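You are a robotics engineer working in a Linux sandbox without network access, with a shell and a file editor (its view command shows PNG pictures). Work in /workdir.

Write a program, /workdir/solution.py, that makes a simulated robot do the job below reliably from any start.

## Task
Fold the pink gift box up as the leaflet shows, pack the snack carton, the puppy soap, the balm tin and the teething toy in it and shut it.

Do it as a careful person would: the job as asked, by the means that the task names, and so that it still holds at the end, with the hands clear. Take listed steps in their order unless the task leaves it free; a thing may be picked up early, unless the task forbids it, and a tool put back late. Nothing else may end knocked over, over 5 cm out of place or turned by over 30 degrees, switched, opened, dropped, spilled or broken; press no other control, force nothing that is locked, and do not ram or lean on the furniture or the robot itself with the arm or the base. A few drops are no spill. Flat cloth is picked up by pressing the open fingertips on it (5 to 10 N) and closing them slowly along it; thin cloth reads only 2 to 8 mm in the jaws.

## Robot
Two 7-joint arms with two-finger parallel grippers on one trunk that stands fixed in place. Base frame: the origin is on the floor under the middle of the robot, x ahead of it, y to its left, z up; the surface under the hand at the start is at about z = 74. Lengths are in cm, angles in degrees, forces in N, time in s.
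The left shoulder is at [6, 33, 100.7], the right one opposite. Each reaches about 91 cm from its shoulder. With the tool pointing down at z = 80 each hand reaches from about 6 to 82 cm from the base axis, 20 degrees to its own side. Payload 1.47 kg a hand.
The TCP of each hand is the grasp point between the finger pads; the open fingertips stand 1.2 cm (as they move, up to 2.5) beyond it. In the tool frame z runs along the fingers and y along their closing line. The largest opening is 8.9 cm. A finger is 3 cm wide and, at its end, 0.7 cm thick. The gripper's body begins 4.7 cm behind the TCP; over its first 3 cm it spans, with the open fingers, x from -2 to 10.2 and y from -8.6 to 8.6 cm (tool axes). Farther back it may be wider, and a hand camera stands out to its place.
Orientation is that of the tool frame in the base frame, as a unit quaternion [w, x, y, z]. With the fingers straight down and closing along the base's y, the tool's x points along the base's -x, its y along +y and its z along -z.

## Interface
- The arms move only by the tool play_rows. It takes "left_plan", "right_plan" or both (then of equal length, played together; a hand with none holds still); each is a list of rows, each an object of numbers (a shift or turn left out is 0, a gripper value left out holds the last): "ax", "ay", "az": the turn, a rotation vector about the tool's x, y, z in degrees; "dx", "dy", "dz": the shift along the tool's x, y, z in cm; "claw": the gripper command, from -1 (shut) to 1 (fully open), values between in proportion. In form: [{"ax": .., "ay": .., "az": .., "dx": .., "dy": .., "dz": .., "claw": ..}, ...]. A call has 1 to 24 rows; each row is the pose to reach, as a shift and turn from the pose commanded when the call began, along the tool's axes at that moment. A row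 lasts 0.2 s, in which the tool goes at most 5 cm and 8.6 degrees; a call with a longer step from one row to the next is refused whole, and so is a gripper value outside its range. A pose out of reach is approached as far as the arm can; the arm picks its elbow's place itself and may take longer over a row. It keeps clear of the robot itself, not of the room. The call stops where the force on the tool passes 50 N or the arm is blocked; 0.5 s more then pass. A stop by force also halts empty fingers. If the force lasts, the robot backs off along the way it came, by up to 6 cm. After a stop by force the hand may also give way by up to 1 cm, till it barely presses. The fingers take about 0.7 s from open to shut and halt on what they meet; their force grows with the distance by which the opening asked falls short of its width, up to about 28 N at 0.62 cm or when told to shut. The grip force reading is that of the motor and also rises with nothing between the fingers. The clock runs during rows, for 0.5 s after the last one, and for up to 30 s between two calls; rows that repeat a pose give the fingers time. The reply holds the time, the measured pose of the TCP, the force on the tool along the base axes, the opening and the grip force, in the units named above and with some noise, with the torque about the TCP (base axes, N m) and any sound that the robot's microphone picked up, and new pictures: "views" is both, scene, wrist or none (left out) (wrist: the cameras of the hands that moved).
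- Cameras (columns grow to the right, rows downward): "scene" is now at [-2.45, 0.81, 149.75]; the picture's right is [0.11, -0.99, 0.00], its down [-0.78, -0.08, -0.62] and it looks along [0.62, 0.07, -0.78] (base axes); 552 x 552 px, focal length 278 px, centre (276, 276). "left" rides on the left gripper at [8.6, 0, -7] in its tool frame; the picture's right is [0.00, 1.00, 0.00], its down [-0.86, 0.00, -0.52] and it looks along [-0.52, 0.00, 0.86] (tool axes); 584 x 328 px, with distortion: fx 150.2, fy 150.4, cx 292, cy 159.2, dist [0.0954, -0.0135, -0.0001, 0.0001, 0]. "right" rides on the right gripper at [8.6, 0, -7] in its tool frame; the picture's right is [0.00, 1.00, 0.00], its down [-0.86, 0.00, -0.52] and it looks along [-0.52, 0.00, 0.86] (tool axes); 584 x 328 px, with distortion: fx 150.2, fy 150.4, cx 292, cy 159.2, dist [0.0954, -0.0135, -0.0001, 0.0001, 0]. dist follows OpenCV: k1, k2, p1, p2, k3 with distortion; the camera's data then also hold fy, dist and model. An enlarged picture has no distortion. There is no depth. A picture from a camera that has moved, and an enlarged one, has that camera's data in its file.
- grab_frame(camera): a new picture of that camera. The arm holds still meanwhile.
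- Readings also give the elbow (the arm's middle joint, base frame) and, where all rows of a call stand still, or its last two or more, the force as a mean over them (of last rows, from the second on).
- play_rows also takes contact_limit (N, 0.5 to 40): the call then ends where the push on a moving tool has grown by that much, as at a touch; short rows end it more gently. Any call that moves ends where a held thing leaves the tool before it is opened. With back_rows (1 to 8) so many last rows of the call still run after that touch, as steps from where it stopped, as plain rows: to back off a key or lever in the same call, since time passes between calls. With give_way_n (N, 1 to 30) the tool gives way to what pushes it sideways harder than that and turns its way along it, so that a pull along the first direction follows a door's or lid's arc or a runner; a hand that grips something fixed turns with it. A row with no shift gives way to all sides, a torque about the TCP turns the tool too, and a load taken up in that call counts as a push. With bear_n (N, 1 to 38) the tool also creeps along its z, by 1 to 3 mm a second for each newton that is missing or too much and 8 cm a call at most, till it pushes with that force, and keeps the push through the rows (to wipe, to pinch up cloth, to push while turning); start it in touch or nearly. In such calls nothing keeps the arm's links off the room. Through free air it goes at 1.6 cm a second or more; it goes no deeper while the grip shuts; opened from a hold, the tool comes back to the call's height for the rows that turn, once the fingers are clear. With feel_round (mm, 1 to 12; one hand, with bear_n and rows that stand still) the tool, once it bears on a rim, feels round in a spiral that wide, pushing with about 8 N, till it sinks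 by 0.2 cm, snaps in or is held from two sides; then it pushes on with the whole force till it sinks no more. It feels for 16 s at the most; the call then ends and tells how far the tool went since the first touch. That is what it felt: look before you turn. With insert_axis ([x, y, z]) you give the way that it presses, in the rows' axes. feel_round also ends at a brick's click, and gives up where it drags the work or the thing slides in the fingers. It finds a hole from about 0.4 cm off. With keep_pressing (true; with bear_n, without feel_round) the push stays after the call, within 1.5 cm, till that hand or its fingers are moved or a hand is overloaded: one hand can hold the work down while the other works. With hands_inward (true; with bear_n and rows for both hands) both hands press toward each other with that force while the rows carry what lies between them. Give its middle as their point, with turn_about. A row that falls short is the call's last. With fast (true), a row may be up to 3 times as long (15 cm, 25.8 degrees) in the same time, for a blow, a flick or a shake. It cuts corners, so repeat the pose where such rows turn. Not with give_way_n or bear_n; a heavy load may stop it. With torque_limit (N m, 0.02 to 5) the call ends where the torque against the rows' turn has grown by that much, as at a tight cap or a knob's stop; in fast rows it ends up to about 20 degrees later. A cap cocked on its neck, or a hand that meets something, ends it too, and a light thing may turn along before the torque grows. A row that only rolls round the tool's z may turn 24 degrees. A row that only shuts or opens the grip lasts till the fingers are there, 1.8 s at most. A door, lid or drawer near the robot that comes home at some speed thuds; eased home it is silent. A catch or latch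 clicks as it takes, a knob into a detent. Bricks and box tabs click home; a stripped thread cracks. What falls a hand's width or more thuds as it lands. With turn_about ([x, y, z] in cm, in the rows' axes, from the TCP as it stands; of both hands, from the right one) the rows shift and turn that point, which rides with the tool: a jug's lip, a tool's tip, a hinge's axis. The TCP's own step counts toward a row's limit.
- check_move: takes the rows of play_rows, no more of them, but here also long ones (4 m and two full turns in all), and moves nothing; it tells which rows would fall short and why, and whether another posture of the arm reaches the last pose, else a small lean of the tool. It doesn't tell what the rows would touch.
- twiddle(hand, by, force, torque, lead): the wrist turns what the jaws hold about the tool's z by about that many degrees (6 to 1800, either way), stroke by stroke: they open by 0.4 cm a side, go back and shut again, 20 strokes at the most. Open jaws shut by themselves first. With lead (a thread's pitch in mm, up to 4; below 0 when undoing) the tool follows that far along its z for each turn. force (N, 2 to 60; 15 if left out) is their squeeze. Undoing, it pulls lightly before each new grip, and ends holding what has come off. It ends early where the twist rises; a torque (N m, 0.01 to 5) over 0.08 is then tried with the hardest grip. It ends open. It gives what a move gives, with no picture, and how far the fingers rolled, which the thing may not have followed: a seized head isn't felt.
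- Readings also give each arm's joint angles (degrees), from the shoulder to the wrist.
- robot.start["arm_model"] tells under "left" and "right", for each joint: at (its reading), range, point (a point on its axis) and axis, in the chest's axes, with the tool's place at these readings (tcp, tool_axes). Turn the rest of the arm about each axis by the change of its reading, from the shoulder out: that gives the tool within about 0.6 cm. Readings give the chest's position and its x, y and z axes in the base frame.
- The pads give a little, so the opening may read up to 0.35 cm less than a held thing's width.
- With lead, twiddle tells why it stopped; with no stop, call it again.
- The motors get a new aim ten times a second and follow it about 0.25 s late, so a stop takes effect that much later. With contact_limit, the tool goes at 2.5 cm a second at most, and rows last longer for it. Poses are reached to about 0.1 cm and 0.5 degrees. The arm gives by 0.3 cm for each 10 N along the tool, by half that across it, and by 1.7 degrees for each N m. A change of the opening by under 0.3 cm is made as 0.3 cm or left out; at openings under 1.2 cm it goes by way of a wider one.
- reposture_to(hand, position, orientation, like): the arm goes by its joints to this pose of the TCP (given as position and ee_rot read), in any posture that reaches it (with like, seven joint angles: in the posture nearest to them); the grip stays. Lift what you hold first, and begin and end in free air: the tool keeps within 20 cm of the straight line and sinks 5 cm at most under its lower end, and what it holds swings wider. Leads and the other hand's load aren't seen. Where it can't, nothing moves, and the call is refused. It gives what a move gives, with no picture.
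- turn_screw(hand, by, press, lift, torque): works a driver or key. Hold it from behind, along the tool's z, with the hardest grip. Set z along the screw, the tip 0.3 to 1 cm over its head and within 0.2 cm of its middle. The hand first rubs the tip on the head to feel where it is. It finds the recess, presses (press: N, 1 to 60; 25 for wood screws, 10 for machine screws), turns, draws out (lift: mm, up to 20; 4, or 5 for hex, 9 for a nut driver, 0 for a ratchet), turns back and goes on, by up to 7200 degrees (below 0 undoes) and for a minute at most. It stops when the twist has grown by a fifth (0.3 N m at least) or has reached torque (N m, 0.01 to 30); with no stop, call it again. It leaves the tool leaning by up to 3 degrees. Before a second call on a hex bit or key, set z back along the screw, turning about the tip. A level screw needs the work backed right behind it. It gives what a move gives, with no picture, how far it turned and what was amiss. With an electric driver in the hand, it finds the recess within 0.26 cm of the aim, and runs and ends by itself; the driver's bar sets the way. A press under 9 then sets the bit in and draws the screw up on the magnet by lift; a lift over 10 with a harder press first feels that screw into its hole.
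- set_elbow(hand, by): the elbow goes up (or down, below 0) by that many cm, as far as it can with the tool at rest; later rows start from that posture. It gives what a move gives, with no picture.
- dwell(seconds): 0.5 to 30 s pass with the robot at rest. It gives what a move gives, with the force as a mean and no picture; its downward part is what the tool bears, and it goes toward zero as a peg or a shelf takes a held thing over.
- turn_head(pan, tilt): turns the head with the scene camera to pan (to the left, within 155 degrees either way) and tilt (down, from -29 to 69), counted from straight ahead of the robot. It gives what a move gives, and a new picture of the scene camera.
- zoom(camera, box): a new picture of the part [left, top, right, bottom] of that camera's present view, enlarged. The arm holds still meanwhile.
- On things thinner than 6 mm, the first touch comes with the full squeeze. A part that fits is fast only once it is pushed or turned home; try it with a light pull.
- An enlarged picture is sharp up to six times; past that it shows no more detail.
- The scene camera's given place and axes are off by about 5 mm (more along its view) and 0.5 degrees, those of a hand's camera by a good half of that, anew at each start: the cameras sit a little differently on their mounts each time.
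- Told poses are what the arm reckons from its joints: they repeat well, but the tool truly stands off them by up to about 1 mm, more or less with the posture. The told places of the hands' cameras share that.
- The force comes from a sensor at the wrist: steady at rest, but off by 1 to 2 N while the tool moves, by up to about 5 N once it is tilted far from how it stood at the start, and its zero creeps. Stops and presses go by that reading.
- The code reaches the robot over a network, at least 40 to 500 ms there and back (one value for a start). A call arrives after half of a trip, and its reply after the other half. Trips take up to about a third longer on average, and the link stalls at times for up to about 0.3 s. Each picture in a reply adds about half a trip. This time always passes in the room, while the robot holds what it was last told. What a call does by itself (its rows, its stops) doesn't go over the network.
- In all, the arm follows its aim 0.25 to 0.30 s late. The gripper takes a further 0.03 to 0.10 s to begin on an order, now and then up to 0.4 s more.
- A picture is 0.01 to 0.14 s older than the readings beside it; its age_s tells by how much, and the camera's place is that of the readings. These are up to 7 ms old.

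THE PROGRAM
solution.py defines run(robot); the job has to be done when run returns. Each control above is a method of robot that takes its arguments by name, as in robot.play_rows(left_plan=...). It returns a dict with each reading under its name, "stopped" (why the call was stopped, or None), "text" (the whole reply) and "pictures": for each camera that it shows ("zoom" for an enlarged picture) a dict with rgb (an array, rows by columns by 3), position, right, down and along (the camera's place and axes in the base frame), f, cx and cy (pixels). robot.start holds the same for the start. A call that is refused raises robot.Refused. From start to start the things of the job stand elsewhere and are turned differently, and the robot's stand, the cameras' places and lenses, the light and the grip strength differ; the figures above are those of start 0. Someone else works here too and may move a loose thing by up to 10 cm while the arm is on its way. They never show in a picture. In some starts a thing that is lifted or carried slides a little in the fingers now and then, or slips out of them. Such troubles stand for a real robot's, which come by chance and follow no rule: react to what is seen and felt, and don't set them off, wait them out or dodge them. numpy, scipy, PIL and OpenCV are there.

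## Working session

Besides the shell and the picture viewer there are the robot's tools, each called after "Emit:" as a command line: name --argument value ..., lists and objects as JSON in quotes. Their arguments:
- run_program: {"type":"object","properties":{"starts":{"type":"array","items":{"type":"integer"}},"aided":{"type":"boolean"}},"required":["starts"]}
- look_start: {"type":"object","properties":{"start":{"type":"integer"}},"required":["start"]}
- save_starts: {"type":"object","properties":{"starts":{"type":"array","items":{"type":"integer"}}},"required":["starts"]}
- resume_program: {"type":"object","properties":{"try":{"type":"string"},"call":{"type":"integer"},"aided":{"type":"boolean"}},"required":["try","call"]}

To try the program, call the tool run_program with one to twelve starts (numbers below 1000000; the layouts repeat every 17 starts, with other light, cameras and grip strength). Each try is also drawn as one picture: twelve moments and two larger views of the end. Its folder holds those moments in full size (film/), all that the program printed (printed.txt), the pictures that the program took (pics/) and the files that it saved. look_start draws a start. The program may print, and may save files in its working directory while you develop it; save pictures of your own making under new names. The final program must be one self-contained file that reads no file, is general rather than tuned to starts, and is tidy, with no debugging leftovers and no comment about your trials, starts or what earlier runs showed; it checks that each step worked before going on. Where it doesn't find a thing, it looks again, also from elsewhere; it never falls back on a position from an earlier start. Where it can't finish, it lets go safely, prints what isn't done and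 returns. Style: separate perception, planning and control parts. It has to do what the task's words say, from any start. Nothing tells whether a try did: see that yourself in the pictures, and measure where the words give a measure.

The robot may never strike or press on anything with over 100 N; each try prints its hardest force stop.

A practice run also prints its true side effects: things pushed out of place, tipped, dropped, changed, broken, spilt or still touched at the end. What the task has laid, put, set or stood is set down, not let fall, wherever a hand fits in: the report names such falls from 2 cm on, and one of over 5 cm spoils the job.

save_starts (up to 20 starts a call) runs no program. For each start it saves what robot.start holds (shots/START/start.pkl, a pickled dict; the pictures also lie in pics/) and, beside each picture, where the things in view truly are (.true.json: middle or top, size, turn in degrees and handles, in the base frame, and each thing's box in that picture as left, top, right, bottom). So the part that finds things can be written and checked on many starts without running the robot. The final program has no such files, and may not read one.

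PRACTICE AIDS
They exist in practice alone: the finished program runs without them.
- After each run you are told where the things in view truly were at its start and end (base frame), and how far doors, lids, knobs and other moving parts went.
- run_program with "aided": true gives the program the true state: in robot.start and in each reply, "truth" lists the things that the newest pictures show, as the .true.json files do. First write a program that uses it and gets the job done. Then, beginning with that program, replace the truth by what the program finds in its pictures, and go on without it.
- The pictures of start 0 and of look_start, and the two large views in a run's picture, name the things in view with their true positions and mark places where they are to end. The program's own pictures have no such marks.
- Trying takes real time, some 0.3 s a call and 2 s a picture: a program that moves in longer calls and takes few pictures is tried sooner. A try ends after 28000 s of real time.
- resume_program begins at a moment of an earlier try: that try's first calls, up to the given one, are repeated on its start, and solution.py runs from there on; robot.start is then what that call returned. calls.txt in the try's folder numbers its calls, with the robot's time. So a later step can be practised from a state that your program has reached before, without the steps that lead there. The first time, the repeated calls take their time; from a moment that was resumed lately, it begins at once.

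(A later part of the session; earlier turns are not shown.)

```bash
cd /workdir; cat src/e_planning.py
```

```text
# ======================================================================================================
# Planning: where the box is worked on, and the hands' poses for each fold, in the box frame
# ======================================================================================================

EDGE_TO_MIDDLE = 2.0
DRAG_POINT, TURN_PER_CM = vec(0, 6, 0), 1.5
LID_HINGE = vec(0, HALF_WIDTH, WALL + HALF_CARD)


def plan_work_place(edge, clutter):
    """Where the blank juts over the table's edge as near to the right arm as the clutter allows."""
    room = np.vstack([BLANK.rim, [(23.5, v, 0) for v in range(-6, 4)]])
    places = [Frame(*edge.to_base((u, EDGE_TO_MIDDLE, 0))[:2], edge.yaw) for u in np.arange(2, -6.1, -0.5)]
    return max(places, key=lambda place: min(2.5, clutter.distance(place.to_base(room)).min()))


def plan_slide(start, goal, edge, clutter):
    """The next place on the blank's way to the goal, round the clutter.

    Under two fingertips the blank only turns while it also slides, so a wide turn needs a detour.
    """
    first, last, turn = start.to_base(DRAG_POINT), goal.to_base(DRAG_POINT), wrap(goal.yaw - start.yaw)

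    def frame(point, turned):
        return Frame(*(point - rot(Z, start.yaw + turned) @ DRAG_POINT)[:2], start.yaw + turned)

    def route(spot, rate):
        out, back = norm(spot - first), norm(last - spot)
        midway = np.clip(turn * out / (out + back + 1e-6), -rate * out, rate * out)
        final = midway + np.clip(turn - midway, -TURN_PER_CM * back, TURN_PER_CM * back)
        frames = [frame(first + (spot - first) * t, midway * t) for t in (0.25, 0.5, 0.75, 1)]
        frames += [frame(spot + (last - spot) * t, midway + (final - midway) * t) for t in (0.3, 0.6, 0.9)]
        gaps = clutter.distance(np.array([each.to_base(BLANK.rim[::4]) for each in frames])).min(axis=1)
        cost = (out + 1.1 * back + np.interp(abs(turn - final), [0.6, 1.2, 180], [0, 15, 550])
                + 8 * (np.maximum(0, 2.5 - gaps) ** 2).sum())
        part = min(1, 12 / (out + 1e-6))
        return cost, frame(first + (spot - first) * part, midway * part)

    spots = [edge.to_base((u, v, 0)) for u in range(-12, 5, 4) for v in range(8, 21, 4)]
    routes = [route(spot, rate) for spot in spots if norm(spot - first) > 3 for rate in (TURN_PER_CM, 0)]
    return min(routes + [route(last, TURN_PER_CM)], key=lambda found: found[0])[1]


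def leaning(toward_u, toward_v, camera):
    """Fingers down with the camera at a bearing, then the hand leant toward u and v by these angles."""
    upright = rot(Z, camera) @ np.diag([1.0, -1, -1])
    return from_turn(vec(-toward_v, toward_u, 0)) @ upright


def outward(side):
    return 90 - 90 * side


def tips_at(point, R, w=0, spot=(0, 0, 0)):
    """The pose that puts a spot of the hand, counted from between the fingertips, at a point."""
    return Pose(vec(*point) - R @ (vec(*spot) + tip_depth(w) * Z), R, w)


def touching_spot(R, corners, normal, softness=0.03):
    """Where the corners first meet a face with this normal."""
    height = corners @ R.T @ normal
    return np.average(corners, axis=0, weights=np.exp((height.min() - height) / softness))


def tips_against(point, normal, R):
    """Shut fingertips that touch a panel over a point of its middle plane."""
    return tips_at(point + normal * (HALF_CARD - (tip_corners() @ R.T @ normal).min()), R)


def holding_pose(side, u, v, w=0):
    R = leaning(side * 25, 0, outward(side))
    return tips_at((side * u, v, 0.5), R, w, touching_spot(R, tip_corners(w), Z))


def back_lift_pose(box, angle, aside=0):
    """Left fingertips behind the far end of the lid, with the back wall at an angle.

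    The fingers lie flat, or the card would slide off them; for a far box the hand swings toward the robot.
    """
    up, behind = vec(0, cos(angle), sin(angle)), vec(0, sin(angle), -cos(angle))
    swing = np.interp(box.origin[0], [47, 53], [0, 8]) * np.interp(angle, [30, 60], [1, 0])
    R = rot(Z, swing) @ leaning(-np.interp(angle, [8, 16, 35, 65, 120], [56, 71, 71, 55, 35]), 0, 90)
    return tips_against(vec(-5.5 - aside, HALF_WIDTH, HALF_CARD) + 19.2 * up, behind, R)


def back_press_pose(angle, radius=4.6):
    """Left fingertips on the outside of the back wall."""
    up, behind = vec(0, cos(angle), sin(angle)), vec(0, sin(angle), -cos(angle))
    R = leaning(-20, np.interp(angle, [80, 95, 110, 120, 150], [45, 33, 18, 8, 0]), 90)
    point = vec(-4.5, HALF_WIDTH, HALF_CARD) + radius * up + HALF_CARD * behind
    return tips_at(point, R, 0, touching_spot(R, tip_corners(), behind))


def front_wall_pose(angle):
    """The side of the right fingers on the outside of the front wall."""
    up, before = vec(0, -cos(angle), sin(angle)), vec(0, -sin(angle), -cos(angle))
    lean, overlap = np.interp(angle, [40, 120], [38, 28]), np.interp(angle, [0, 25, 50], [2.0, 1.5, 1.1])
    slant = max(0, 90 - lean - angle)
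    point = (vec(5, -HALF_WIDTH, HALF_CARD) + up * (5.75 - overlap * cos(slant))
             + before * (HALF_CARD + overlap * sin(slant)))
    return tips_at(point, leaning(0, -lean, 90), 0, (1.5, 0, 0))


def back_ear_pose(side, angle):
    """Shut fingertips low on the outside of a back ear."""
    along, normal = vec(side * cos(angle), -sin(angle), 0), vec(side * sin(angle), cos(angle), 0)
    R = leaning(side * np.interp(angle, [0, 90, 115, 160], [30, 35, 27, 5]),
                np.interp(angle, [0, 40, 90, 115, 160], [15, 10, -10, -17, -25]), outward(side))
    radius = np.interp(angle, [40, 90], [4.8, 3.9])
    pose = tips_against(vec(side * EAR_HINGE, HALF_WIDTH, 0) + radius * along, normal, R)
    return shifted(pose, 0, 0, 0.6 - (tip_corners() @ R[2]).min())


def front_ear_pose(side, angle):
    """One finger on the outside of a front ear and the other before the front wall, to pinch both."""
    along, normal = vec(side * cos(angle), sin(angle), 0), vec(side * sin(angle), -cos(angle), 0)
    R = leaning(side * np.interp(angle, [0, 60, 120], [18, 12, 3]), np.interp(angle, [20, 90], [-7, 0]),
                outward(side))
    finger = np.sign(R[1, 1])
    corners = tip_corners(0, [finger])
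    tip = 3.6 * along - R @ touching_spot(R, corners, normal, 0.35)
    tip += normal * (HALF_CARD - ((tip + corners @ R.T) @ normal).min())
    w = max(tip[1] + HALF_CARD + np.interp(angle, [95, 125], [1.8, 0]), 1.3)
    point = (side * EAR_HINGE + tip[0], tip[1] - HALF_WIDTH, np.interp(angle, [90, 125], [0.7, 2.0]))
    return tips_at(point, R, w, (0, finger * w / 2, 0))


def side_wall_top(side, v, raised):
    return vec(side * (HALF_LENGTH + WALL * cos(raised)), v, HALF_CARD + WALL * sin(raised))


def side_roll_pose(side, v, raised, rolled, lean, radius=None, lean_v=0, w=4.5, top=None):
    """The inner finger on the inner wall, which is rolled by an angle against the raised outer wall.

    With no radius the finger's back pushes the panel's free edge; with no opening the outer finger
    rests on the outer wall.
    """
    def direction(angle):
        return vec(side * cos(angle), 0, sin(angle))

    if top is None:
        top = (np.interp(rolled, [0, 30, 115, 180], [0, 16, 105, 90]) if raised > 45
               else np.interp(rolled, [0, 30, 180], [0, 16, 170]))
    R = leaning(side * lean, lean_v, 90)
    finger = -side * np.sign(R[0, 1])
    crest, normal = side_wall_top(side, v, raised), direction(raised + rolled - 90)
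    if radius is not None:
        spot = touching_spot(R, tip_corners(0, [finger]), normal, 0.05)
    elif raised + rolled + lean < 90:
        radius, spot = 5.57, vec(0, finger * 1.25, -2.2)
    else:
        radius, spot = 4.27, vec(0, finger * 1.25, -0.9)
    tip = (crest + WALL_TOP * direction(raised + top) + radius * direction(raised + rolled)
           + HALF_CARD * normal - R @ spot)
    tip[1] = v
    if w is None:
        w = max((tip - crest) @ (finger * R[:, 1]) + HALF_CARD, 0.5)
    return tips_at(tip, R, w, (0, finger * w / 2, 0))


def side_raise_pose(side, v, raised, lean, lean_v):
    """The outer finger's pad under the top of the outer wall."""
    R = leaning(side * lean, lean_v, 90)
    return tips_at(side_wall_top(side, v, raised), R, 4.5, (0, side * np.sign(R[0, 1]) * 2.1, -1.2))


def side_pinch_pose(side):
    return tips_at((side * 8.5, -2, 3.2), leaning(0, -15, 90), 3)


def front_pinch_pose(side):
    return tips_at((side * 3.2, -HALF_WIDTH, 2.6), leaning(side * 8, 0, outward(side)), 2.4)


def with_lid(box, pose):
    """A pose planned for an upright lid, moved to where the lid stands."""
    turn = rot(X, box['back'] + box['lid'] - 90)
    hinge = vec(0, HALF_WIDTH + WALL * cos(box['back']), LID_HINGE[2])
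    return Pose(hinge + turn @ (pose.p - LID_HINGE), turn @ pose.R, pose.w)


def flap_pose(angle, w=0):
    """The right hand gripping the tuck flap from its side."""
    turn = rot(X, angle)
    point = LID_HINGE + LID_LENGTH * Z + turn @ vec(4.2, 0, 2.4)
    return tips_at(point, turn @ leaning(70, 0, 0))._replace(w=w)


def wing_pose(side, angle):
    """One pad on the outside of a wing and the other behind the lid, to pinch both."""
    R = leaning(side * 45, 0, outward(side))
    hinge = vec(side * WING_HINGE, HALF_WIDTH - np.interp(angle, [0, 30, 70, 110], [0, 0.6, 0.6, 0]), 13.2)
    radius = np.interp(angle, [0, 60, 110, 170], [3.6, 4.1, 4.1, 3.2])
    point = hinge + radius * vec(side * cos(angle), -sin(angle), 0)
    w = max(HALF_WIDTH + HALF_CARD - point[1] + np.interp(angle, [100, 130], [1.2, 0]), 1.3) * (angle < 170)
    return tips_at(point, R, w, (-1.4, -np.sign(R[1, 1]) * w / 2, 0))


def lid_grip_pose(lid, flap, lean, w=None, gap=0.1):
    """The left hand astride the lid's front crease: one finger bends the flap in, one is on the lid."""
    R = leaning(-5, -lean, 180)
    finger = -np.sign(R[1, 1])
    crease = LID_HINGE + rot(X, lid) @ vec(3, 0, LID_LENGTH)
    _, flap_normal, flap_along = rot(X, lid + flap).T
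    tip = crease + 3.2 * flap_along
    tip += flap_normal * (HALF_CARD - (tip_corners(0, [finger]) @ R.T @ flap_normal).min())
    if w is None:
        lid_normal = rot(X, lid) @ Y
        w = (HALF_CARD + gap - (tip - crease) @ lid_normal) / (-finger * R[:, 1] @ lid_normal)
    return tips_at(tip, R, w, (0, finger * w / 2, 0))


def lid_press_pose(lid):
    """The rear finger of the left hand on top of the lid."""
    R = leaning(-5, -18, 180)
    return tips_at(LID_HINGE + rot(X, lid) @ vec(3, HALF_CARD, 7.5), R, 6, (0, 3 * np.sign(R[1, 1]), 0))


def backstop_pose():
    """Right fingertips behind the back wall."""
    R = leaning(48, 14, 90)
    return tips_at((4, HALF_WIDTH + HALF_CARD, 2.3), R, 0, touching_spot(R, tip_corners(), Y))


# Where each good lies in the box: one layer, clear of the lid's wings and flap. The jaws close along u,
# at the bearing 'across' in the good's own frame (None: any). The hand pitches toward its camera, away
# from the open lid, and rolls away from the nearer side wall.
Slot = namedtuple('Slot', 'good u v across width pitch roll')
SLOTS = (Slot(CARTON, 3.3, 1.9, 90, 4.2, 22, -7), Slot(SOAP, -3.2, 3.4, 0, 6, 25, 10),
         Slot(TIN, -3.9, -1.2, None, 4.4, 14, 12), Slot(TOY, 2.7, -3.45, 0, 7, 5, -9))
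LAYING_WRIST = -130


def grip_pose(camera, w, pitch, roll):
    """The hand round a good that touches the ground at the origin."""
    R = rot(Z, camera) @ rot(-X, roll) @ leaning(pitch, 0, 0)
    return tips_at((0.45 - (tip_corners(w) @ R[2]).min()) * Z, R, w)


def laying_pose(slot):
    return shifted(grip_pose(-90, slot.width, slot.pitch, slot.roll), slot.u, slot.v, 2 * HALF_CARD)


def plan_grip(slot, place, arm):
    """The most regular grip on a good that the arm reaches, also from above it; None if there is none."""
    reach = bearing(place.origin - arm.points[0]) - place.yaw
    cameras = [reach + 140] if slot.across is None else [slot.across + 90, slot.across - 90]

    def oddness(choice):
        camera, twist, pitch, roll = choice
        wrist = np.interp(wrap(camera + twist - reach), [-180, -140, 130, 155, 180], [14, 3, 0, 0, 14])
        return abs(twist) + 0.5 * abs(pitch) + 1.5 * abs(roll) + wrist

    choices = itertools.product(cameras, (0, -8, 8), (0, -10, 10, 20, 28), (0, -7, 7, -14, 14))
    for camera, twist, pitch, roll in sorted(choices, key=oddness):
        grip = place.pose_to_base(grip_pose(camera + twist, slot.width, slot.pitch + pitch, roll))
        if all(arm.reaches(shifted(grip, 0, 0, height)) for height in (7, 0)):
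            return grip
    return None


def plan_carry(start, wrist, point, heading, arm):
    """A way that keeps a good level: to a point, then round to a heading as the wrist's range allows."""
    swing = bearing(point - arm.points[0]) - bearing(start.p - arm.points[0])
    roughly = wrist - LAYING_WRIST
    turn = roughly + wrap(heading - bearing(np.cross(Z, start.R[:, 1])) - swing - roughly)
    return [Pose(point, rot(Z, swing + angle) @ start.R) for angle in sweep(turn / 4, turn, 30)]
```

```bash
cd /workdir; cat src/c_perception.py
```

```text
# ======================================================================================================
# Perception
# ======================================================================================================

def chroma(rgb):
    """Red and blue against green, whatever the brightness."""
    r, g, b = np.moveaxis(rgb, -1, 0)
    return (r - g) / (r + g + 12), (b - g) / (b + g + 12)


def sample(image, pixels, outside=np.nan):
    return map_coordinates(image, [pixels[..., 1], pixels[..., 0]], order=1, cval=outside)


def find_falls(image, pixels, directions, reach):
    """How many pixels along each direction a strong, near fall of the image lies (nan: none in reach)."""
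    span = np.ceil(reach.max(initial=0)) + 3
    offsets = np.arange(-span, span + 0.1, 0.5)
    values = sample(image, pixels[:, None] + directions[:, None] * offsets[:, None])
    windows = np.lib.stride_tricks.sliding_window_view(values, 11, axis=1)
    fall, offsets = np.nan_to_num(windows @ (np.arange(5, -6, -1) / 15)), offsets[6:-6]
    before, peak, after = fall[:, :-2], fall[:, 1:-1], fall[:, 2:]
    nearness = 1.4 - np.abs(offsets) / reach[:, None]
    merit = np.where((peak > 0.25) & (peak >= before) & (peak > after) & (nearness > 0.4), peak * nearness, 0)
    at = np.arange(len(merit)), merit.argmax(axis=1)
    bend = np.maximum(2 * peak[at] - before[at] - after[at], 1e-6)
    return np.where(merit[at] > 0, offsets[at[1]] + 0.25 * (after[at] - before[at]) / bend, np.nan)


class Chart:
    """A grid on a level plane, to see pictures from above; rows run along x and columns along y."""

    def __init__(self, x_range, y_range, z=TABLE, cell=0.5):
        self.corner, self.cell = vec(x_range[0], y_range[0]), cell
        self.x, self.y = np.meshgrid(np.arange(*x_range, cell), np.arange(*y_range, cell), indexing='ij')
        self.points = np.dstack([self.x, self.y, np.full_like(self.x, z)])

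    @classmethod
    def around(cls, point, radius, cell):
        x, y, z = point
        return cls((x - radius, x + radius), (y - radius, y + radius), z, cell)

    def pixels(self, points):
        return ((points[..., :2] - self.corner) / self.cell)[..., ::-1]

    def show(self, view, image):
        return cv2.remap(image, view.project(self.points).astype(np.float32), None, cv2.INTER_LINEAR)

    def draw(self, polygons):
        mask = np.zeros(self.x.shape, np.uint8)
        for polygon in polygons:
            cv2.fillPoly(mask, [np.round(self.pixels(polygon) * 16).astype(np.int32)], 1, shift=4)
        return mask


class Camera:
    """What is learnt about a camera: how it sits on its mount, and how the grey table looks in it."""

    def __init__(self, name, picture, play):
        self.name, self.play, self.mount, self.grey = name, vec(*play), np.zeros(6), None
        self.f, self.centre = picture['f'], vec(picture['cx'], picture['cy'])
        self.size = vec(*picture['rgb'].shape[1::-1])
        self.radial = picture.get('dist', (0, 0))[:2]

    def balance(self, colours):
        """Take the table's colour from the greyest of these, if there are enough."""
        colours = colours[colours.min(axis=1) > 70]
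        vividness = np.hypot(*chroma(colours if self.grey is None else colours * (170 / self.grey)))
        grey = colours[vividness <= (np.percentile(vividness, 35) if self.grey is None else 0.025)]
        if len(grey) > 200 or self.grey is None:
            self.grey = np.median(grey, axis=0)

    def window(self, points, margin):
        """The part of the picture that holds points given in the camera's axes, and a margin round them."""
        points = np.vstack([points + margin * vec(sign, sign, 0) for sign in (1, -1)])
        slopes = np.clip(points[:, :2] / np.maximum(points[:, 2:], 1), -1.6, 1.6)
        r2 = (slopes ** 2).sum(axis=1, keepdims=True)
        pixels = self.centre + self.f * slopes * (1 + self.radial[0] * r2 + self.radial[1] * r2 ** 2)
        low = np.clip(pixels.min(axis=0), 0, self.size - 30)
        return [int(value) for value in (*low, *np.clip(pixels.max(axis=0), low + 30, self.size))]


class View:
    """An undistorted picture, with the balls that cover the arms at that moment."""

    def __init__(self, camera, picture, hull):
        self.camera, self.hull = camera, np.array(hull)
        self.f, self.centre = picture['f'], vec(picture['cx'], picture['cy']) - 0.5
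        self.told = Pose(np.array(picture['position']),
                         np.column_stack([picture['right'], picture['down'], picture['along']]))
        rgb = cv2.GaussianBlur(picture['rgb'].astype(np.float32), (0, 0), 0.8)
        camera.balance(Chart((50, 85), (-35, 55), cell=1).show(self, rgb).reshape(-1, 3))
        self.rgb = rgb * (170 / camera.grey)
        r, g, b = np.moveaxis(self.rgb, -1, 0)
        self.pink = np.clip((r - g + np.minimum(0, b - g + 3)) / 36, 0, 1.2)

    def pose(self):
        mount = self.camera.mount
        return Pose(self.told.p + self.told.R @ mount[:3], self.told.R @ from_turn(mount[3:]))

    def project(self, points):
        eye, R, _ = self.pose()
        local = (points - eye) @ R
        return self.centre + self.f * local[..., :2] / np.maximum(local[..., 2:], 0.1)

    def drop(self, points, z=TABLE):
        """Where the lines of sight through points meet a level plane."""
        eye = self.pose().p
        return eye + (points - eye) * ((z - eye[2]) / (points[..., 2:] - eye[2]))

    def scale(self, points):
        """Pixels per cm."""
        eye, R, _ = self.pose()
        return self.f / np.maximum((points - eye) @ R[:, 2], 0.1)

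    def shows(self, points):
        """Which points are in the picture and not in line with an arm."""
        eye, R, _ = self.pose()
        pixels, rays = self.project(points), unit(points - eye)
        shown = ((pixels > 2) & (pixels < vec(*self.pink.shape[::-1]) - 3)).all(axis=-1)
        offsets, radii = self.hull[:, :3] - eye, self.hull[:, 3]
        cones = np.sqrt(np.maximum(0, 1 - (radii / norm(offsets)) ** 2))
        shown &= (rays @ unit(offsets).T < cones).all(axis=-1)
        if self.camera.name != 'scene':
            across, down, along = np.moveaxis(rays @ R, -1, 0)
            between_fingers = (np.abs(across) < 0.3 * along) & (down < 0.7 * along)
            shown &= (down < 0.14 * along) | between_fingers
        return shown


class Edges:
    """The points of the box at which pink should end in a view: its outline, and its grey cut edges."""

    def __init__(self, box, view, panels=None):
        chosen = np.isin(BLANK.owners, panels) if panels else slice(None)
        flat, owners, eye = BLANK.points[chosen], BLANK.owners[chosen], view.pose().p
        face, outward = box.panel_R[owners, :, 2], box.turn(BLANK.normals[chosen], owners)
        facing = (unit(eye - box.carry(flat, owners)) * face).sum(axis=1)
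        flat = flat + np.outer(np.sign(facing), HALF_CARD * Z)
        points = box.carry(flat, owners)
        rays, distance, along = unit(points - eye), norm(points - eye), np.cross(face, outward)
        aside = unit(np.cross(rays, along)) * np.sign(facing)[:, None]
        behind = box.depth(eye, unit(points + 0.3 * aside - eye)) - distance
        cut_shows = BLANK.is_cut[chosen] & ((rays * outward).sum(axis=1) < -0.55) & (behind > 1)
        keep = (view.shows(points) & (np.abs(facing) > 0.08) & (np.isinf(behind) | cut_shows)
                & (box.depth(eye, rays) > distance - 0.5))
        self.view, self.flat, self.owners, points = view, flat[keep], owners[keep], points[keep]
        self.pixels, self.scale = view.project(points), view.scale(points)
        normals = unit(view.project(points + 0.1 * along[keep]) - self.pixels)[:, ::-1] * (1, -1)
        out = view.project(points + 0.1 * aside[keep]) - self.pixels
        self.normals = normals * np.sign((normals * out).sum(axis=1))[:, None]
        self.offsets = np.zeros(len(points))

    def match(self, reach):
        """Note for each point how far outward the nearest end of pink lies (nan: none within reach)."""
        self.offsets = find_falls(self.view.pink, self.pixels, self.normals, reach * self.scale) / self.scale
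        return self

    def misfit(self, box):
        moved = self.view.project(box.carry(self.flat, self.owners)) - self.pixels
        return ((moved * self.normals).sum(axis=1) / self.scale - self.offsets)[~np.isnan(self.offsets)]

    def support(self, reach):
        """How many of the points are borne out by the picture, and how many there are."""
        return int(np.isfinite(self.match(reach).offsets).sum()), len(self.offsets)


def robust_step(misfit, values, spread):
    """Improve values, each counted in its own uncertainty from 0, so that most misfits vanish."""
    errors = misfit(values)
    J = np.column_stack([(misfit(values + 1e-3 * e) - errors) / 1e-3 for e in np.eye(len(values))])
    step = np.zeros(len(values))
    for _ in range(6):
        weighted = J.T / (spread ** 2 * (1 + ((errors + J @ step) / spread) ** 2) ** 2)
        step = -np.linalg.solve(weighted @ J + np.eye(len(values)), weighted @ errors + values)
    return values + step


def fit_box(box, views, panels=None, calibrate=False):
    """Fit the box's place and its loose creases to views; to calibrate, also the cameras' mounts."""
    creases = box.loose_creases()
    names = ['x', 'y', 'yaw', *creases]
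    play = vec(2, 2, 4, *[6] * len(creases))
    cameras = list({view.camera: None for view in views}) if calibrate else []

    def build(values):
        for camera, mount in zip(cameras, values[len(names):].reshape(-1, 6)):
            camera.mount = mount * camera.play
        return box.changed({name: box[name] + value * p for name, value, p in zip(names, values, play)})

    def misfit(values):
        guess = build(values)
        return np.concatenate([edges.misfit(guess) for edges in matches])

    best = np.concatenate([np.zeros(len(names))] + [camera.mount / camera.play for camera in cameras])
    for reach in (2.0, 1.4, 0.9, 0.5, 0.3, 0.3):
        matches = [Edges(build(best), view, panels).match(reach) for view in views]
        best = robust_step(misfit, best, 0.5 * reach)
    return build(best)


def agreement(box, view):
    """The share of the box's edges that a view bears out."""
    found, count = Edges(box, view).support(0.3)
    return found / max(count, 60)


def scan_crease(box, view, name):
    """The box with that angle of one crease which the picture bears out best."""
    def merit(angle):
        found, count = Edges(box.changed({name: angle}), view, BLANK.carried_by(name)).support(0.25)
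        return found - 0.4 * count - 0.01 * abs(angle - box[name])

    angles = np.arange(0, 106, 1.0) if name in ('front', 'back', 'lid') else np.arange(-40, 131, 3.0)
    return box.changed({name: max(angles, key=merit)})


def measure_box(box, view, unknown):
    """Fit the box near where it was, with no guess for the angles of the unknown creases."""
    if unknown:
        moved = {i for name in unknown for i in BLANK.carried_by(name)}
        box = fit_box(box, [view], [i for i in range(len(BLANK.names)) if i not in moved])
    for name in unknown:
        box = scan_crease(box, view, name)
    return fit_box(box, [view])


def match_outline(view, image, chart, centre, radius, yaws, outlines):
    """Slide and turn a shape that stands at centre over a chart, till it covers what is positive in image.

    Gives how well it does (1 at best) and its place.
    """
    shown = view.shows(chart.points)
    evidence = np.where(shown, chart.show(view, image), 0).astype(np.float32)
    patch = Chart.around(centre, radius, chart.cell)
    rim, results = np.ones([2 * round(0.07 * radius / chart.cell) + 1] * 2, np.uint8), []
    for yaw in yaws:
        shape = patch.draw(outlines(yaw))
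        template = (2.0 * shape - cv2.dilate(shape, rim)).astype(np.float32)
        _, merit, _, (column, row) = cv2.minMaxLoc(cv2.matchTemplate(evidence, template, cv2.TM_CCORR))
        results.append((merit, np.abs(template).sum(), chart.x[row, column], chart.y[row, column], yaw))
    merit, area, x, y, yaw = max(results)
    return merit / max(area, 1), Frame(x + radius, y + radius, yaw, centre[2])


def search_box(box, view):
    """Look all over the table for the outline of the box, folded as it is."""
    def outlines(yaw):
        return [view.drop(outline) for outline in box.changed({'yaw': yaw}).outlines()]

    chart = Chart((0, 130), (-50, 90))
    _, found = match_outline(view, 2 * view.pink - 1, chart, box.origin, 35, range(-270, 90, 4), outlines)
    return box.changed(found.place())


def surface_around(view, point):
    """What a thing lies on, by the colour next to it."""
    ring = point + np.column_stack([disc(4), np.zeros(24)])
    red, blue = (sample(image, view.project(ring)) for image in chroma(view.rgb))
    votes = {'table': np.hypot(red, blue) < 0.04, 'board': (red > 0) & (blue < -0.1),
             'box': (red > 0.06) & (blue > -0.04)}
    return max(votes, key=lambda name: votes[name].sum())


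def find_good(good, view, chart):
    """Find a good within a chart by its colour, and fit its outline; None if it isn't there."""
    red, blue = chroma(view.rgb)
    own = ((red > good.red[0]) & (red < good.red[1]) & (blue > good.blue[0]) & (blue < good.blue[1])
           & (view.rgb.max(axis=2) > 45)).astype(np.float32)
    paler = (red * np.mean(good.red) >= -0.01) & (blue > -0.07 - 0.9 * np.maximum(red, 0) - 2 * (red < -0.02))
    label = good.labelled & paler & ((red < 0.05) | (blue < -0.3 * red)) & (view.rgb.max(axis=2) > 55)
    image = np.maximum(2 * own - 1, np.where(label, 0.5, -1)).astype(np.float32)

    def fit(place, reach, cell, yaws):
        def outlines(yaw):
            frame = Frame(*place.origin[:2], yaw, place.origin[2])
            prisms = [frame.to_base([(*corner, z) for corner in part for z in (0, good.height)])
                      for part in good.parts]
            return [cv2.convexHull(view.drop(prism, frame.origin[2])[:, :2].astype(np.float32))[:, 0]
                    for prism in prisms]

        return match_outline(view, image, Chart.around(place.origin, 6.5 + reach, cell), place.origin, 6.5,
                             yaws, outlines)

    density = cv2.GaussianBlur(chart.show(view, own) * view.shows(chart.points), (0, 0), 2 / chart.cell)
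    candidates = []
    while density.max() > 0.035 and len(candidates) < 4:
        peak = chart.points.reshape(-1, 3)[density.argmax()]
        density[norm(chart.points - peak) < 7] = 0
        candidates.append(fit(Frame(*peak[:2], 0, SURFACES['board']), 3, 0.2, range(0, 180, 10)))
    if not candidates:
        return None
    _, place = max(candidates, key=lambda candidate: candidate[0])
    on = surface_around(view, place.origin)
    place = Frame(*view.drop(place.origin, SURFACES[on])[:2], place.yaw, SURFACES[on])
    merit, place = fit(place, 1, 0.07, place.yaw + np.arange(-10.5, 11, 1.5))
    return Sighting(place, on) if merit > 0.25 else None


def find_table_edge(view):
    """A frame on the table's near edge, headed like a box whose front is along it; None if not seen."""
    chart = Chart((25, 70), (-30, 55), cell=0.2)
    rgb = cv2.blur(chart.show(view, view.rgb), (5, 1))
    light = rgb.mean(axis=2)
    table = (np.hypot(*chroma(rgb)) < 0.04) & (light > 100) & view.shows(chart.points)
    table_beyond = np.all([np.roll(table, -rows, axis=0) for rows in range(3, 25, 3)], axis=0)
    rise = (np.roll(light, -1, axis=0) - np.roll(light, 1, axis=0)) / (light + 10)
    evidence = np.clip(rise, 0, 0.3) * table_beyond
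    ys, xs, lines = chart.y[0, ::3], np.arange(30, 62, 0.1), []
    for turn in np.arange(-5, 5.1, 0.2):
        points = np.dstack(np.broadcast_arrays(xs[:, None] - (ys - 20) * sin(turn), ys))
        merit = sample(evidence, chart.pixels(points), 0).mean(axis=1)
        lines.append((merit.max(), xs[merit.argmax()], turn))
    merit, x, turn = max(lines)
    return Frame(x, 20, turn - 90) if merit > 0.015 else None


class Clutter:
    """Everything on the table but the box, as a map of distances."""

    def __init__(self, view, box, edge):
        self.chart = chart = Chart((10, 115), (-45, 80))
        rgb = chart.show(view, cv2.GaussianBlur(view.rgb, (0, 0), 1))
        light = rgb.mean(axis=2)
        contrast = cv2.morphologyEx(light, cv2.MORPH_GRADIENT, np.ones((3, 3), np.uint8)) / (light + 10)
        card = cv2.dilate(chart.draw([view.drop(outline) for outline in box.outlines()]), np.ones((7, 7)))
        taken = (((np.hypot(*chroma(rgb)) > 0.07) | (contrast > 0.15)) & view.shows(chart.points)
                 & (card == 0) & (edge.to_local(chart.points)[..., 1] > 1.5))
        _, labels, stats, _ = cv2.connectedComponentsWithStats(taken.astype(np.uint8))
        taken &= stats[labels, cv2.CC_STAT_AREA] > 20
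        self.distances = cv2.distanceTransform((~taken).astype(np.uint8), cv2.DIST_L2, 5) * chart.cell

    def distance(self, points):
        return sample(self.distances, self.chart.pixels(points), 0)
```

```bash
cd /workdir; cat src/a_geometry.py src/b_models.py
```

```text
"""Fold the pink gift box, pack the four goods into it and shut it.

The flat blank is slid to the table's edge, so that a finger gets under its panels. One hand then holds
it down while the other folds a crease well past its final angle, since card springs back. After each
step a jointed model of the box is fitted to a picture, which gives its place and checks the fold.

Parts: geometry, models, perception, planning, control. Lengths are in cm and angles in degrees.
The box frame (u, v, z) stands on the table under the middle of the box's floor; v points to the lid.
"""
import itertools
import re
from collections import namedtuple

import cv2
import numpy as np
from scipy.ndimage import map_coordinates
from scipy.spatial.transform import Rotation

# ======================================================================================================
# Geometry
# ======================================================================================================

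X, Y, Z = np.eye(3)
LEFT, RIGHT = -1, 1
HAND = {LEFT: 'left', RIGHT: 'right'}
TABLE = 74.0

# Place, rotation and opening of a hand; None keeps what there is.
Pose = namedtuple('Pose', 'p R w', defaults=(None, None, None))


class Unfinished(Exception):
    """A step can't be completed."""


def vec(*values):
    return np.array(values, float)


def norm(v):
    return np.linalg.norm(v, axis=-1)


def unit(v):
    return v / (norm(v)[..., None] + 1e-12)


def sin(angle):
    return np.sin(np.radians(angle))


def cos(angle):
    return np.cos(np.radians(angle))


def bearing(v):
    return np.degrees(np.arctan2(v[1], v[0]))


def wrap(angle, period=360):
    return (angle + period / 2) % period - period / 2


def sweep(first, last, step):
    """Values from first to last, both included, at most a step apart."""
    return np.linspace(first, last, int(np.ceil(abs(last - first) / step)) + 1)


def rot(axis, angle):
    x, y, z = axis
    cross = np.array([[0, -z, y], [z, 0, -x], [-y, x, 0]])
    return np.eye(3) + sin(angle) * cross + (1 - cos(angle)) * cross @ cross


def to_turn(R):
    return np.degrees(Rotation.from_matrix(R).as_rotvec())


def from_turn(turn):
    return rot(unit(turn), norm(turn))


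def shifted(pose, *by):
    return pose._replace(p=pose.p + vec(*by))


class Frame:
    """A place and heading on the table."""

    def __init__(self, x, y, yaw, z=TABLE):
        self.origin, self.yaw, self.R = vec(x, y, z), yaw, rot(Z, yaw)

    def place(self):
        return {'x': self.origin[0], 'y': self.origin[1], 'yaw': self.yaw}

    def to_base(self, points):
        return self.origin + np.asarray(points, float) @ self.R.T

    def to_local(self, points):
        return (points - self.origin) @ self.R

    def pose_to_base(self, pose):
        return Pose(self.to_base(pose.p), self.R @ pose.R, pose.w)

    def pose_to_local(self, pose):
        return Pose(self.to_local(pose.p), self.R.T @ pose.R, pose.w)


# ======================================================================================================
# Models: the box, the goods, the hands and the arms
# ======================================================================================================

HALF_CARD = 0.13
HALF_LENGTH, HALF_WIDTH = 8.83, 5.9
WALL, WALL_TOP, LID_LENGTH = 5.82, 0.66, 11.43
EAR_HINGE, WING_HINGE = 8.48, 7.75
SIDE_PARTS = ('outer', 'top', 'inner')

Panel = namedtuple('Panel', 'parent hinge axis outline')


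def cut_blank():
    """The panels of the flat blank, parents first; a positive fold angle lifts a panel."""
    def both_halves(half):
        return half + [(-u, v) for u, v in half[::-1]]

    panels = {
        'floor': Panel(None, None, None, both_halves([(8.83, -5.9), (8.83, 5.9)])),
        'front': Panel('floor', -5.9 * Y, -X, both_halves(
            [(0.4, -10.6), (0.9, -11.0), (1.1, -11.65), (8.48, -11.65), (8.48, -5.9)])),
        'back': Panel('floor', 5.9 * Y, X, both_halves([(8.48, 5.9), (8.48, 11.73)])),
        'lid': Panel('back', 11.73 * Y, X, both_halves([(7.75, 11.73), (7.75, 23.16)])),
        'flap': Panel('lid', 23.16 * Y, X, both_halves(
            [(7.25, 23.16), (7.25, 26.0), (6.95, 27.15), (6.1, 28.0), (4.95, 28.3)])),
    }
    ear = [(8.48, 6.05), (13.7, 6.1), (14, 6.45), (14, 9.85), (11.5, 11.25), (8.48, 11.45)]
    right_half = (
        ('front ear', 'front', [(u, -v) for u, v in ear[::-1]]),
        ('back ear', 'back', ear),
        ('outer', 'floor', [(8.83, -6), (14.65, -6), (14.65, 6), (8.83, 6)]),
        ('top', '{} outer', [(14.65, -5.65), (15.31, -5.62), (15.31, 5.62), (14.65, 5.65)]),
        ('inner', '{} top', [(15.31, -5.62), (20.9, -5.3), (20.9, 5.3), (15.31, 5.62)]),
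        ('wing', 'lid', [(7.75, 12), (8.9, 12.15), (9.9, 12.8), (11.2, 14.4), (12.6, 16.8),
                         (12.6, 20.75), (7.75, 22.35)]),
    )
    for side, (name, parent, outline) in itertools.product(HAND, right_half):
        panels[f'{HAND[side]} {name}'] = Panel(parent.format(HAND[side]), side * outline[0][0] * X,
                                               -side * Y, [(side * u, v) for u, v in outline[::side]])
    return panels


class Blank:
    """The blank's panels, a map of them, and points along their edges."""

    CELL, REACH = 0.04, 30

    def __init__(self):
        self.panels = cut_blank()
        self.names = list(self.panels)
        self.map = np.zeros([round(2 * self.REACH / self.CELL)] * 2, np.uint8)
        edges = []
        for index, panel in enumerate(self.panels.values()):
            corners = np.array(panel.outline, float)
            cv2.fillPoly(self.map, [self._cells(corners)], index + 1)
            for a, b in zip(corners, np.roll(corners, -1, axis=0)):
                count, (du, dv) = int(norm(b - a) / 0.4), unit(b - a)
                edges += [(*(a + (b - a) * (i + 0.5) / count), 0, dv, -du, 0, index) for i in range(count)]
        edges = np.array(edges)
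        self.points, self.normals, self.owners = edges[:, :3], edges[:, 3:6], edges[:, 6].astype(int)
        parents = np.array([self.names.index(p.parent or 'floor') for p in self.panels.values()] + [-1])
        beyond = self.panel_at(self.points + 0.1 * self.normals)
        self.is_cut = (parents[self.owners] != beyond) & (parents[beyond] != self.owners)
        self.rim = self.points[beyond < 0]

    def _cells(self, points):
        cells = np.round((points[:, :2] + self.REACH) / self.CELL)
        return np.clip(cells, 0, len(self.map) - 1).astype(np.int32)

    def panel_at(self, points):
        """Index of the panel at each point of the flat blank, or -1."""
        cells = self._cells(points)
        return self.map[cells[:, 1], cells[:, 0]].astype(int) - 1

    def carried_by(self, name):
        """Indices of a panel and of all that hang on it."""
        children = [child for child, panel in self.panels.items() if panel.parent == name]
        return [self.names.index(name)] + [i for child in children for i in self.carried_by(child)]


BLANK = Blank()


class Box(Frame):
    """The box: its place and the angle of each crease."""

    def __init__(self, state):
        super().__init__(state['x'], state['y'], state['yaw'])
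        self.state = {**dict.fromkeys(BLANK.names[1:], 0.0), **state}
        frames = {'floor': (self.R, self.origin + HALF_CARD * Z)}
        for name in BLANK.names[1:]:
            panel = BLANK.panels[name]
            R, offset = frames[panel.parent]
            folded = R @ rot(panel.axis, self[name])
            frames[name] = (folded, offset + (R - folded) @ panel.hinge)
        self.panel_R, self.panel_offset = map(np.array, zip(*frames.values()))

    def __getitem__(self, name):
        return self.state[name]

    def changed(self, changes):
        return Box({**self.state, **changes})

    def loose_creases(self):
        """The creases that may spring: those of panels off the table, but for the sides."""
        lifted = {i for name in ('front', 'back') if abs(self[name]) > 2 for i in BLANK.carried_by(name)}
        return [BLANK.names[i] for i in sorted(lifted)]

    def turn(self, directions, owners):
        return np.einsum('nij,nj->ni', self.panel_R[owners], directions)

    def carry(self, points, owners):
        """Where points of the flat blank are now."""
        return self.turn(points, owners) + self.panel_offset[owners]

    def outlines(self):
        return [np.array(panel.outline) @ R[:, :2].T + offset
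                for panel, R, offset in zip(BLANK.panels.values(), self.panel_R, self.panel_offset)]

    def depth(self, eye, rays):
        """How far each ray goes till it meets card."""
        nearest = np.full(len(rays), np.inf)
        for index, (R, offset) in enumerate(zip(self.panel_R, self.panel_offset)):
            start, along = (eye - offset) @ R, rays @ R
            length = (np.sign(start[2]) * HALF_CARD - start[2]) / (along[:, 2] + 1e-9)
            hit = (length > 0) & (BLANK.panel_at(start + along * length[:, None]) == index)
            nearest[hit] = np.minimum(nearest, length)[hit]
        return nearest


# Goods are prisms over convex parts. Their colour is a range of red and of blue against green.
Good = namedtuple('Good', 'name parts height red blue labelled')
Sighting = namedtuple('Sighting', 'frame on')
SURFACES = {'table': TABLE, 'board': TABLE + 0.8, 'box': TABLE + 2 * HALF_CARD}


def oblong(length, width):
    return np.array([(1, 1), (-1, 1), (-1, -1), (1, -1)]) * (length / 2, width / 2)


def disc(radius, centre=(0, 0)):
    return np.array([(cos(angle), sin(angle)) for angle in range(0, 360, 15)]) * radius + centre


CARTON = Good('snack carton', [oblong(7, 4.2)], 2.0, (0.17, 1), (-1, -0.24), True)
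SOAP = Good('puppy soap', [oblong(6, 4)], 1.9, (-1, -0.09), (-1, 0), True)
TIN = Good('balm tin', [disc(2.2)], 1.8, (-1, 0), (0.09, 1), True)
TOY = Good('teething toy', [oblong(5.5, 1.5), *(disc(0.75, knob) for knob in oblong(5.5, 1.4))], 1.8,
           (0, 0.17), (-1, -0.47), False)

OPEN = 8.9
HAND_CAMERA = Pose(vec(8.6, 0, -7), np.column_stack([Y, vec(-0.855, 0, -0.519), vec(-0.519, 0, 0.855)]))


def tip_depth(w):
    """How far the fingertips stand beyond the TCP at an opening."""
    return np.sqrt(5.5 ** 2 - (w / 2 - 0.9) ** 2) - 3.0


def tip_corners(w=0, fingers=(1, -1)):
    """Corners of the fingertips and of the plates on their backs, from the point between the tips."""
    corners = ((1.4, 0, 0.12), (1.4, 0.66, 0), (0.75, 1.25, 0.9))
    return np.array([(sx * x, finger * (w / 2 + y), -z)
                     for finger in fingers for sx in (-1, 1) for x, y, z in corners])


class Arm:
    """Kinematics of one arm."""

    def __init__(self, side, model, chest):
        self.side, self.zero, self.limits = side, np.array(model['at']), np.array(model['range'])
        self.points, self.axes = np.array(model['point']) + chest, unit(np.array(model['axis']))
        self.tcp = np.array(model['tcp']) + chest
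        self.tool = Rotation.from_matrix(np.array(model['tool_axes']).T).as_matrix()

    def forward(self, joints):
        """The tool's pose, and a point and the direction of each joint's axis."""
        R, offset, points, axes = np.eye(3), np.zeros(3), [], []
        turns = Rotation.from_rotvec(self.axes * np.radians(joints - self.zero)[:, None]).as_matrix()
        for point, axis, turn in zip(self.points, self.axes, turns):
            points.append(R @ point + offset)
            axes.append(R @ axis)
            R, offset = R @ turn, offset + R @ (point - turn @ point)
        return Pose(R @ self.tcp + offset, R @ self.tool), np.array(points), np.array(axes)

    def solve(self, pose, joints, margin):
        """Joint angles near the given ones that reach a pose, or None."""
        for _ in range(40):
            tool, points, axes = self.forward(joints)
            error = np.r_[pose.p - tool.p, 30 * np.radians(to_turn(pose.R @ tool.R.T))]
            if norm(error) < 0.02:
                return joints
            J = np.vstack([np.cross(axes, tool.p - points).T, 30 * axes.T])
            step = np.degrees(J.T @ np.linalg.solve(J @ J.T + 4 * np.eye(6), error))
            step *= min(1, 20 / np.abs(step).max())
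            joints = np.clip(joints + step, self.limits[:, 0] + margin, self.limits[:, 1] - margin)
        return None

    def _solutions(self, pose, elbows, wrists, margin):
        swing = self.side * bearing(pose.p - self.points[0])
        for q3, q5, q7 in itertools.product(elbows, wrists, (-120, 0, 120)):
            joints = self.solve(pose, vec(swing - 0.7 * q3, 35, q3, 100, q5, 70, q7), margin)
            if joints is not None:
                yield joints

    def reaches(self, pose):
        """Whether the arm gets to a pose with its elbow up and with play left in the wrist."""
        return any(abs(q[2]) < 40 and abs(q[6]) < 170 for q in self._solutions(pose, (-10,), (0,), 0))

    def posture(self, pose):
        """Joint angles for a pose, with the elbow up and slightly out and far from the limits, or None."""
        def strain(q):
            return (0.5 * abs(q[2] + 20) + 0.1 * abs(q[4]) + 3 * max(0, 15 - q[5]) + max(0, -20 - q[1])
                    + max(0, abs(q[6]) - 100) + max(0, abs(q[0]) - 140))

        return min(self._solutions(pose, (0, -40, 40), (0, -70, 70), 4), key=strain, default=None)

    def hull(self, joints, hand):
        """Balls (x, y, z, radius) that together cover the hand and the forearm."""
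        def chain(a, b, radius):
            return [(*(a + (b - a) * t), radius) for t in sweep(0, 1, 0.6 * radius / norm(b - a))]

        def on_hand(*point):
            return hand.p + hand.R @ vec(*point)

        points, half = self.forward(joints)[1], hand.w / 2
        balls = chain(points[3], points[5], 7) + chain(points[5], on_hand(0, 0, -9), 6)
        balls += chain(on_hand(9, 0, -8.3), on_hand(3.5, 0, -12.5), 2.5) + [(*on_hand(-4.4, 0, -10), 3.2)]
        for finger in (1, -1):
            root = on_hand(0, finger * (half + 0.8), -2)
            balls += chain(on_hand(0, finger * (half + 0.3), 1.4), root, 2.1)
            balls += chain(root, on_hand(0, finger * (half + 4), -5.5), 2.1)
        return balls
```

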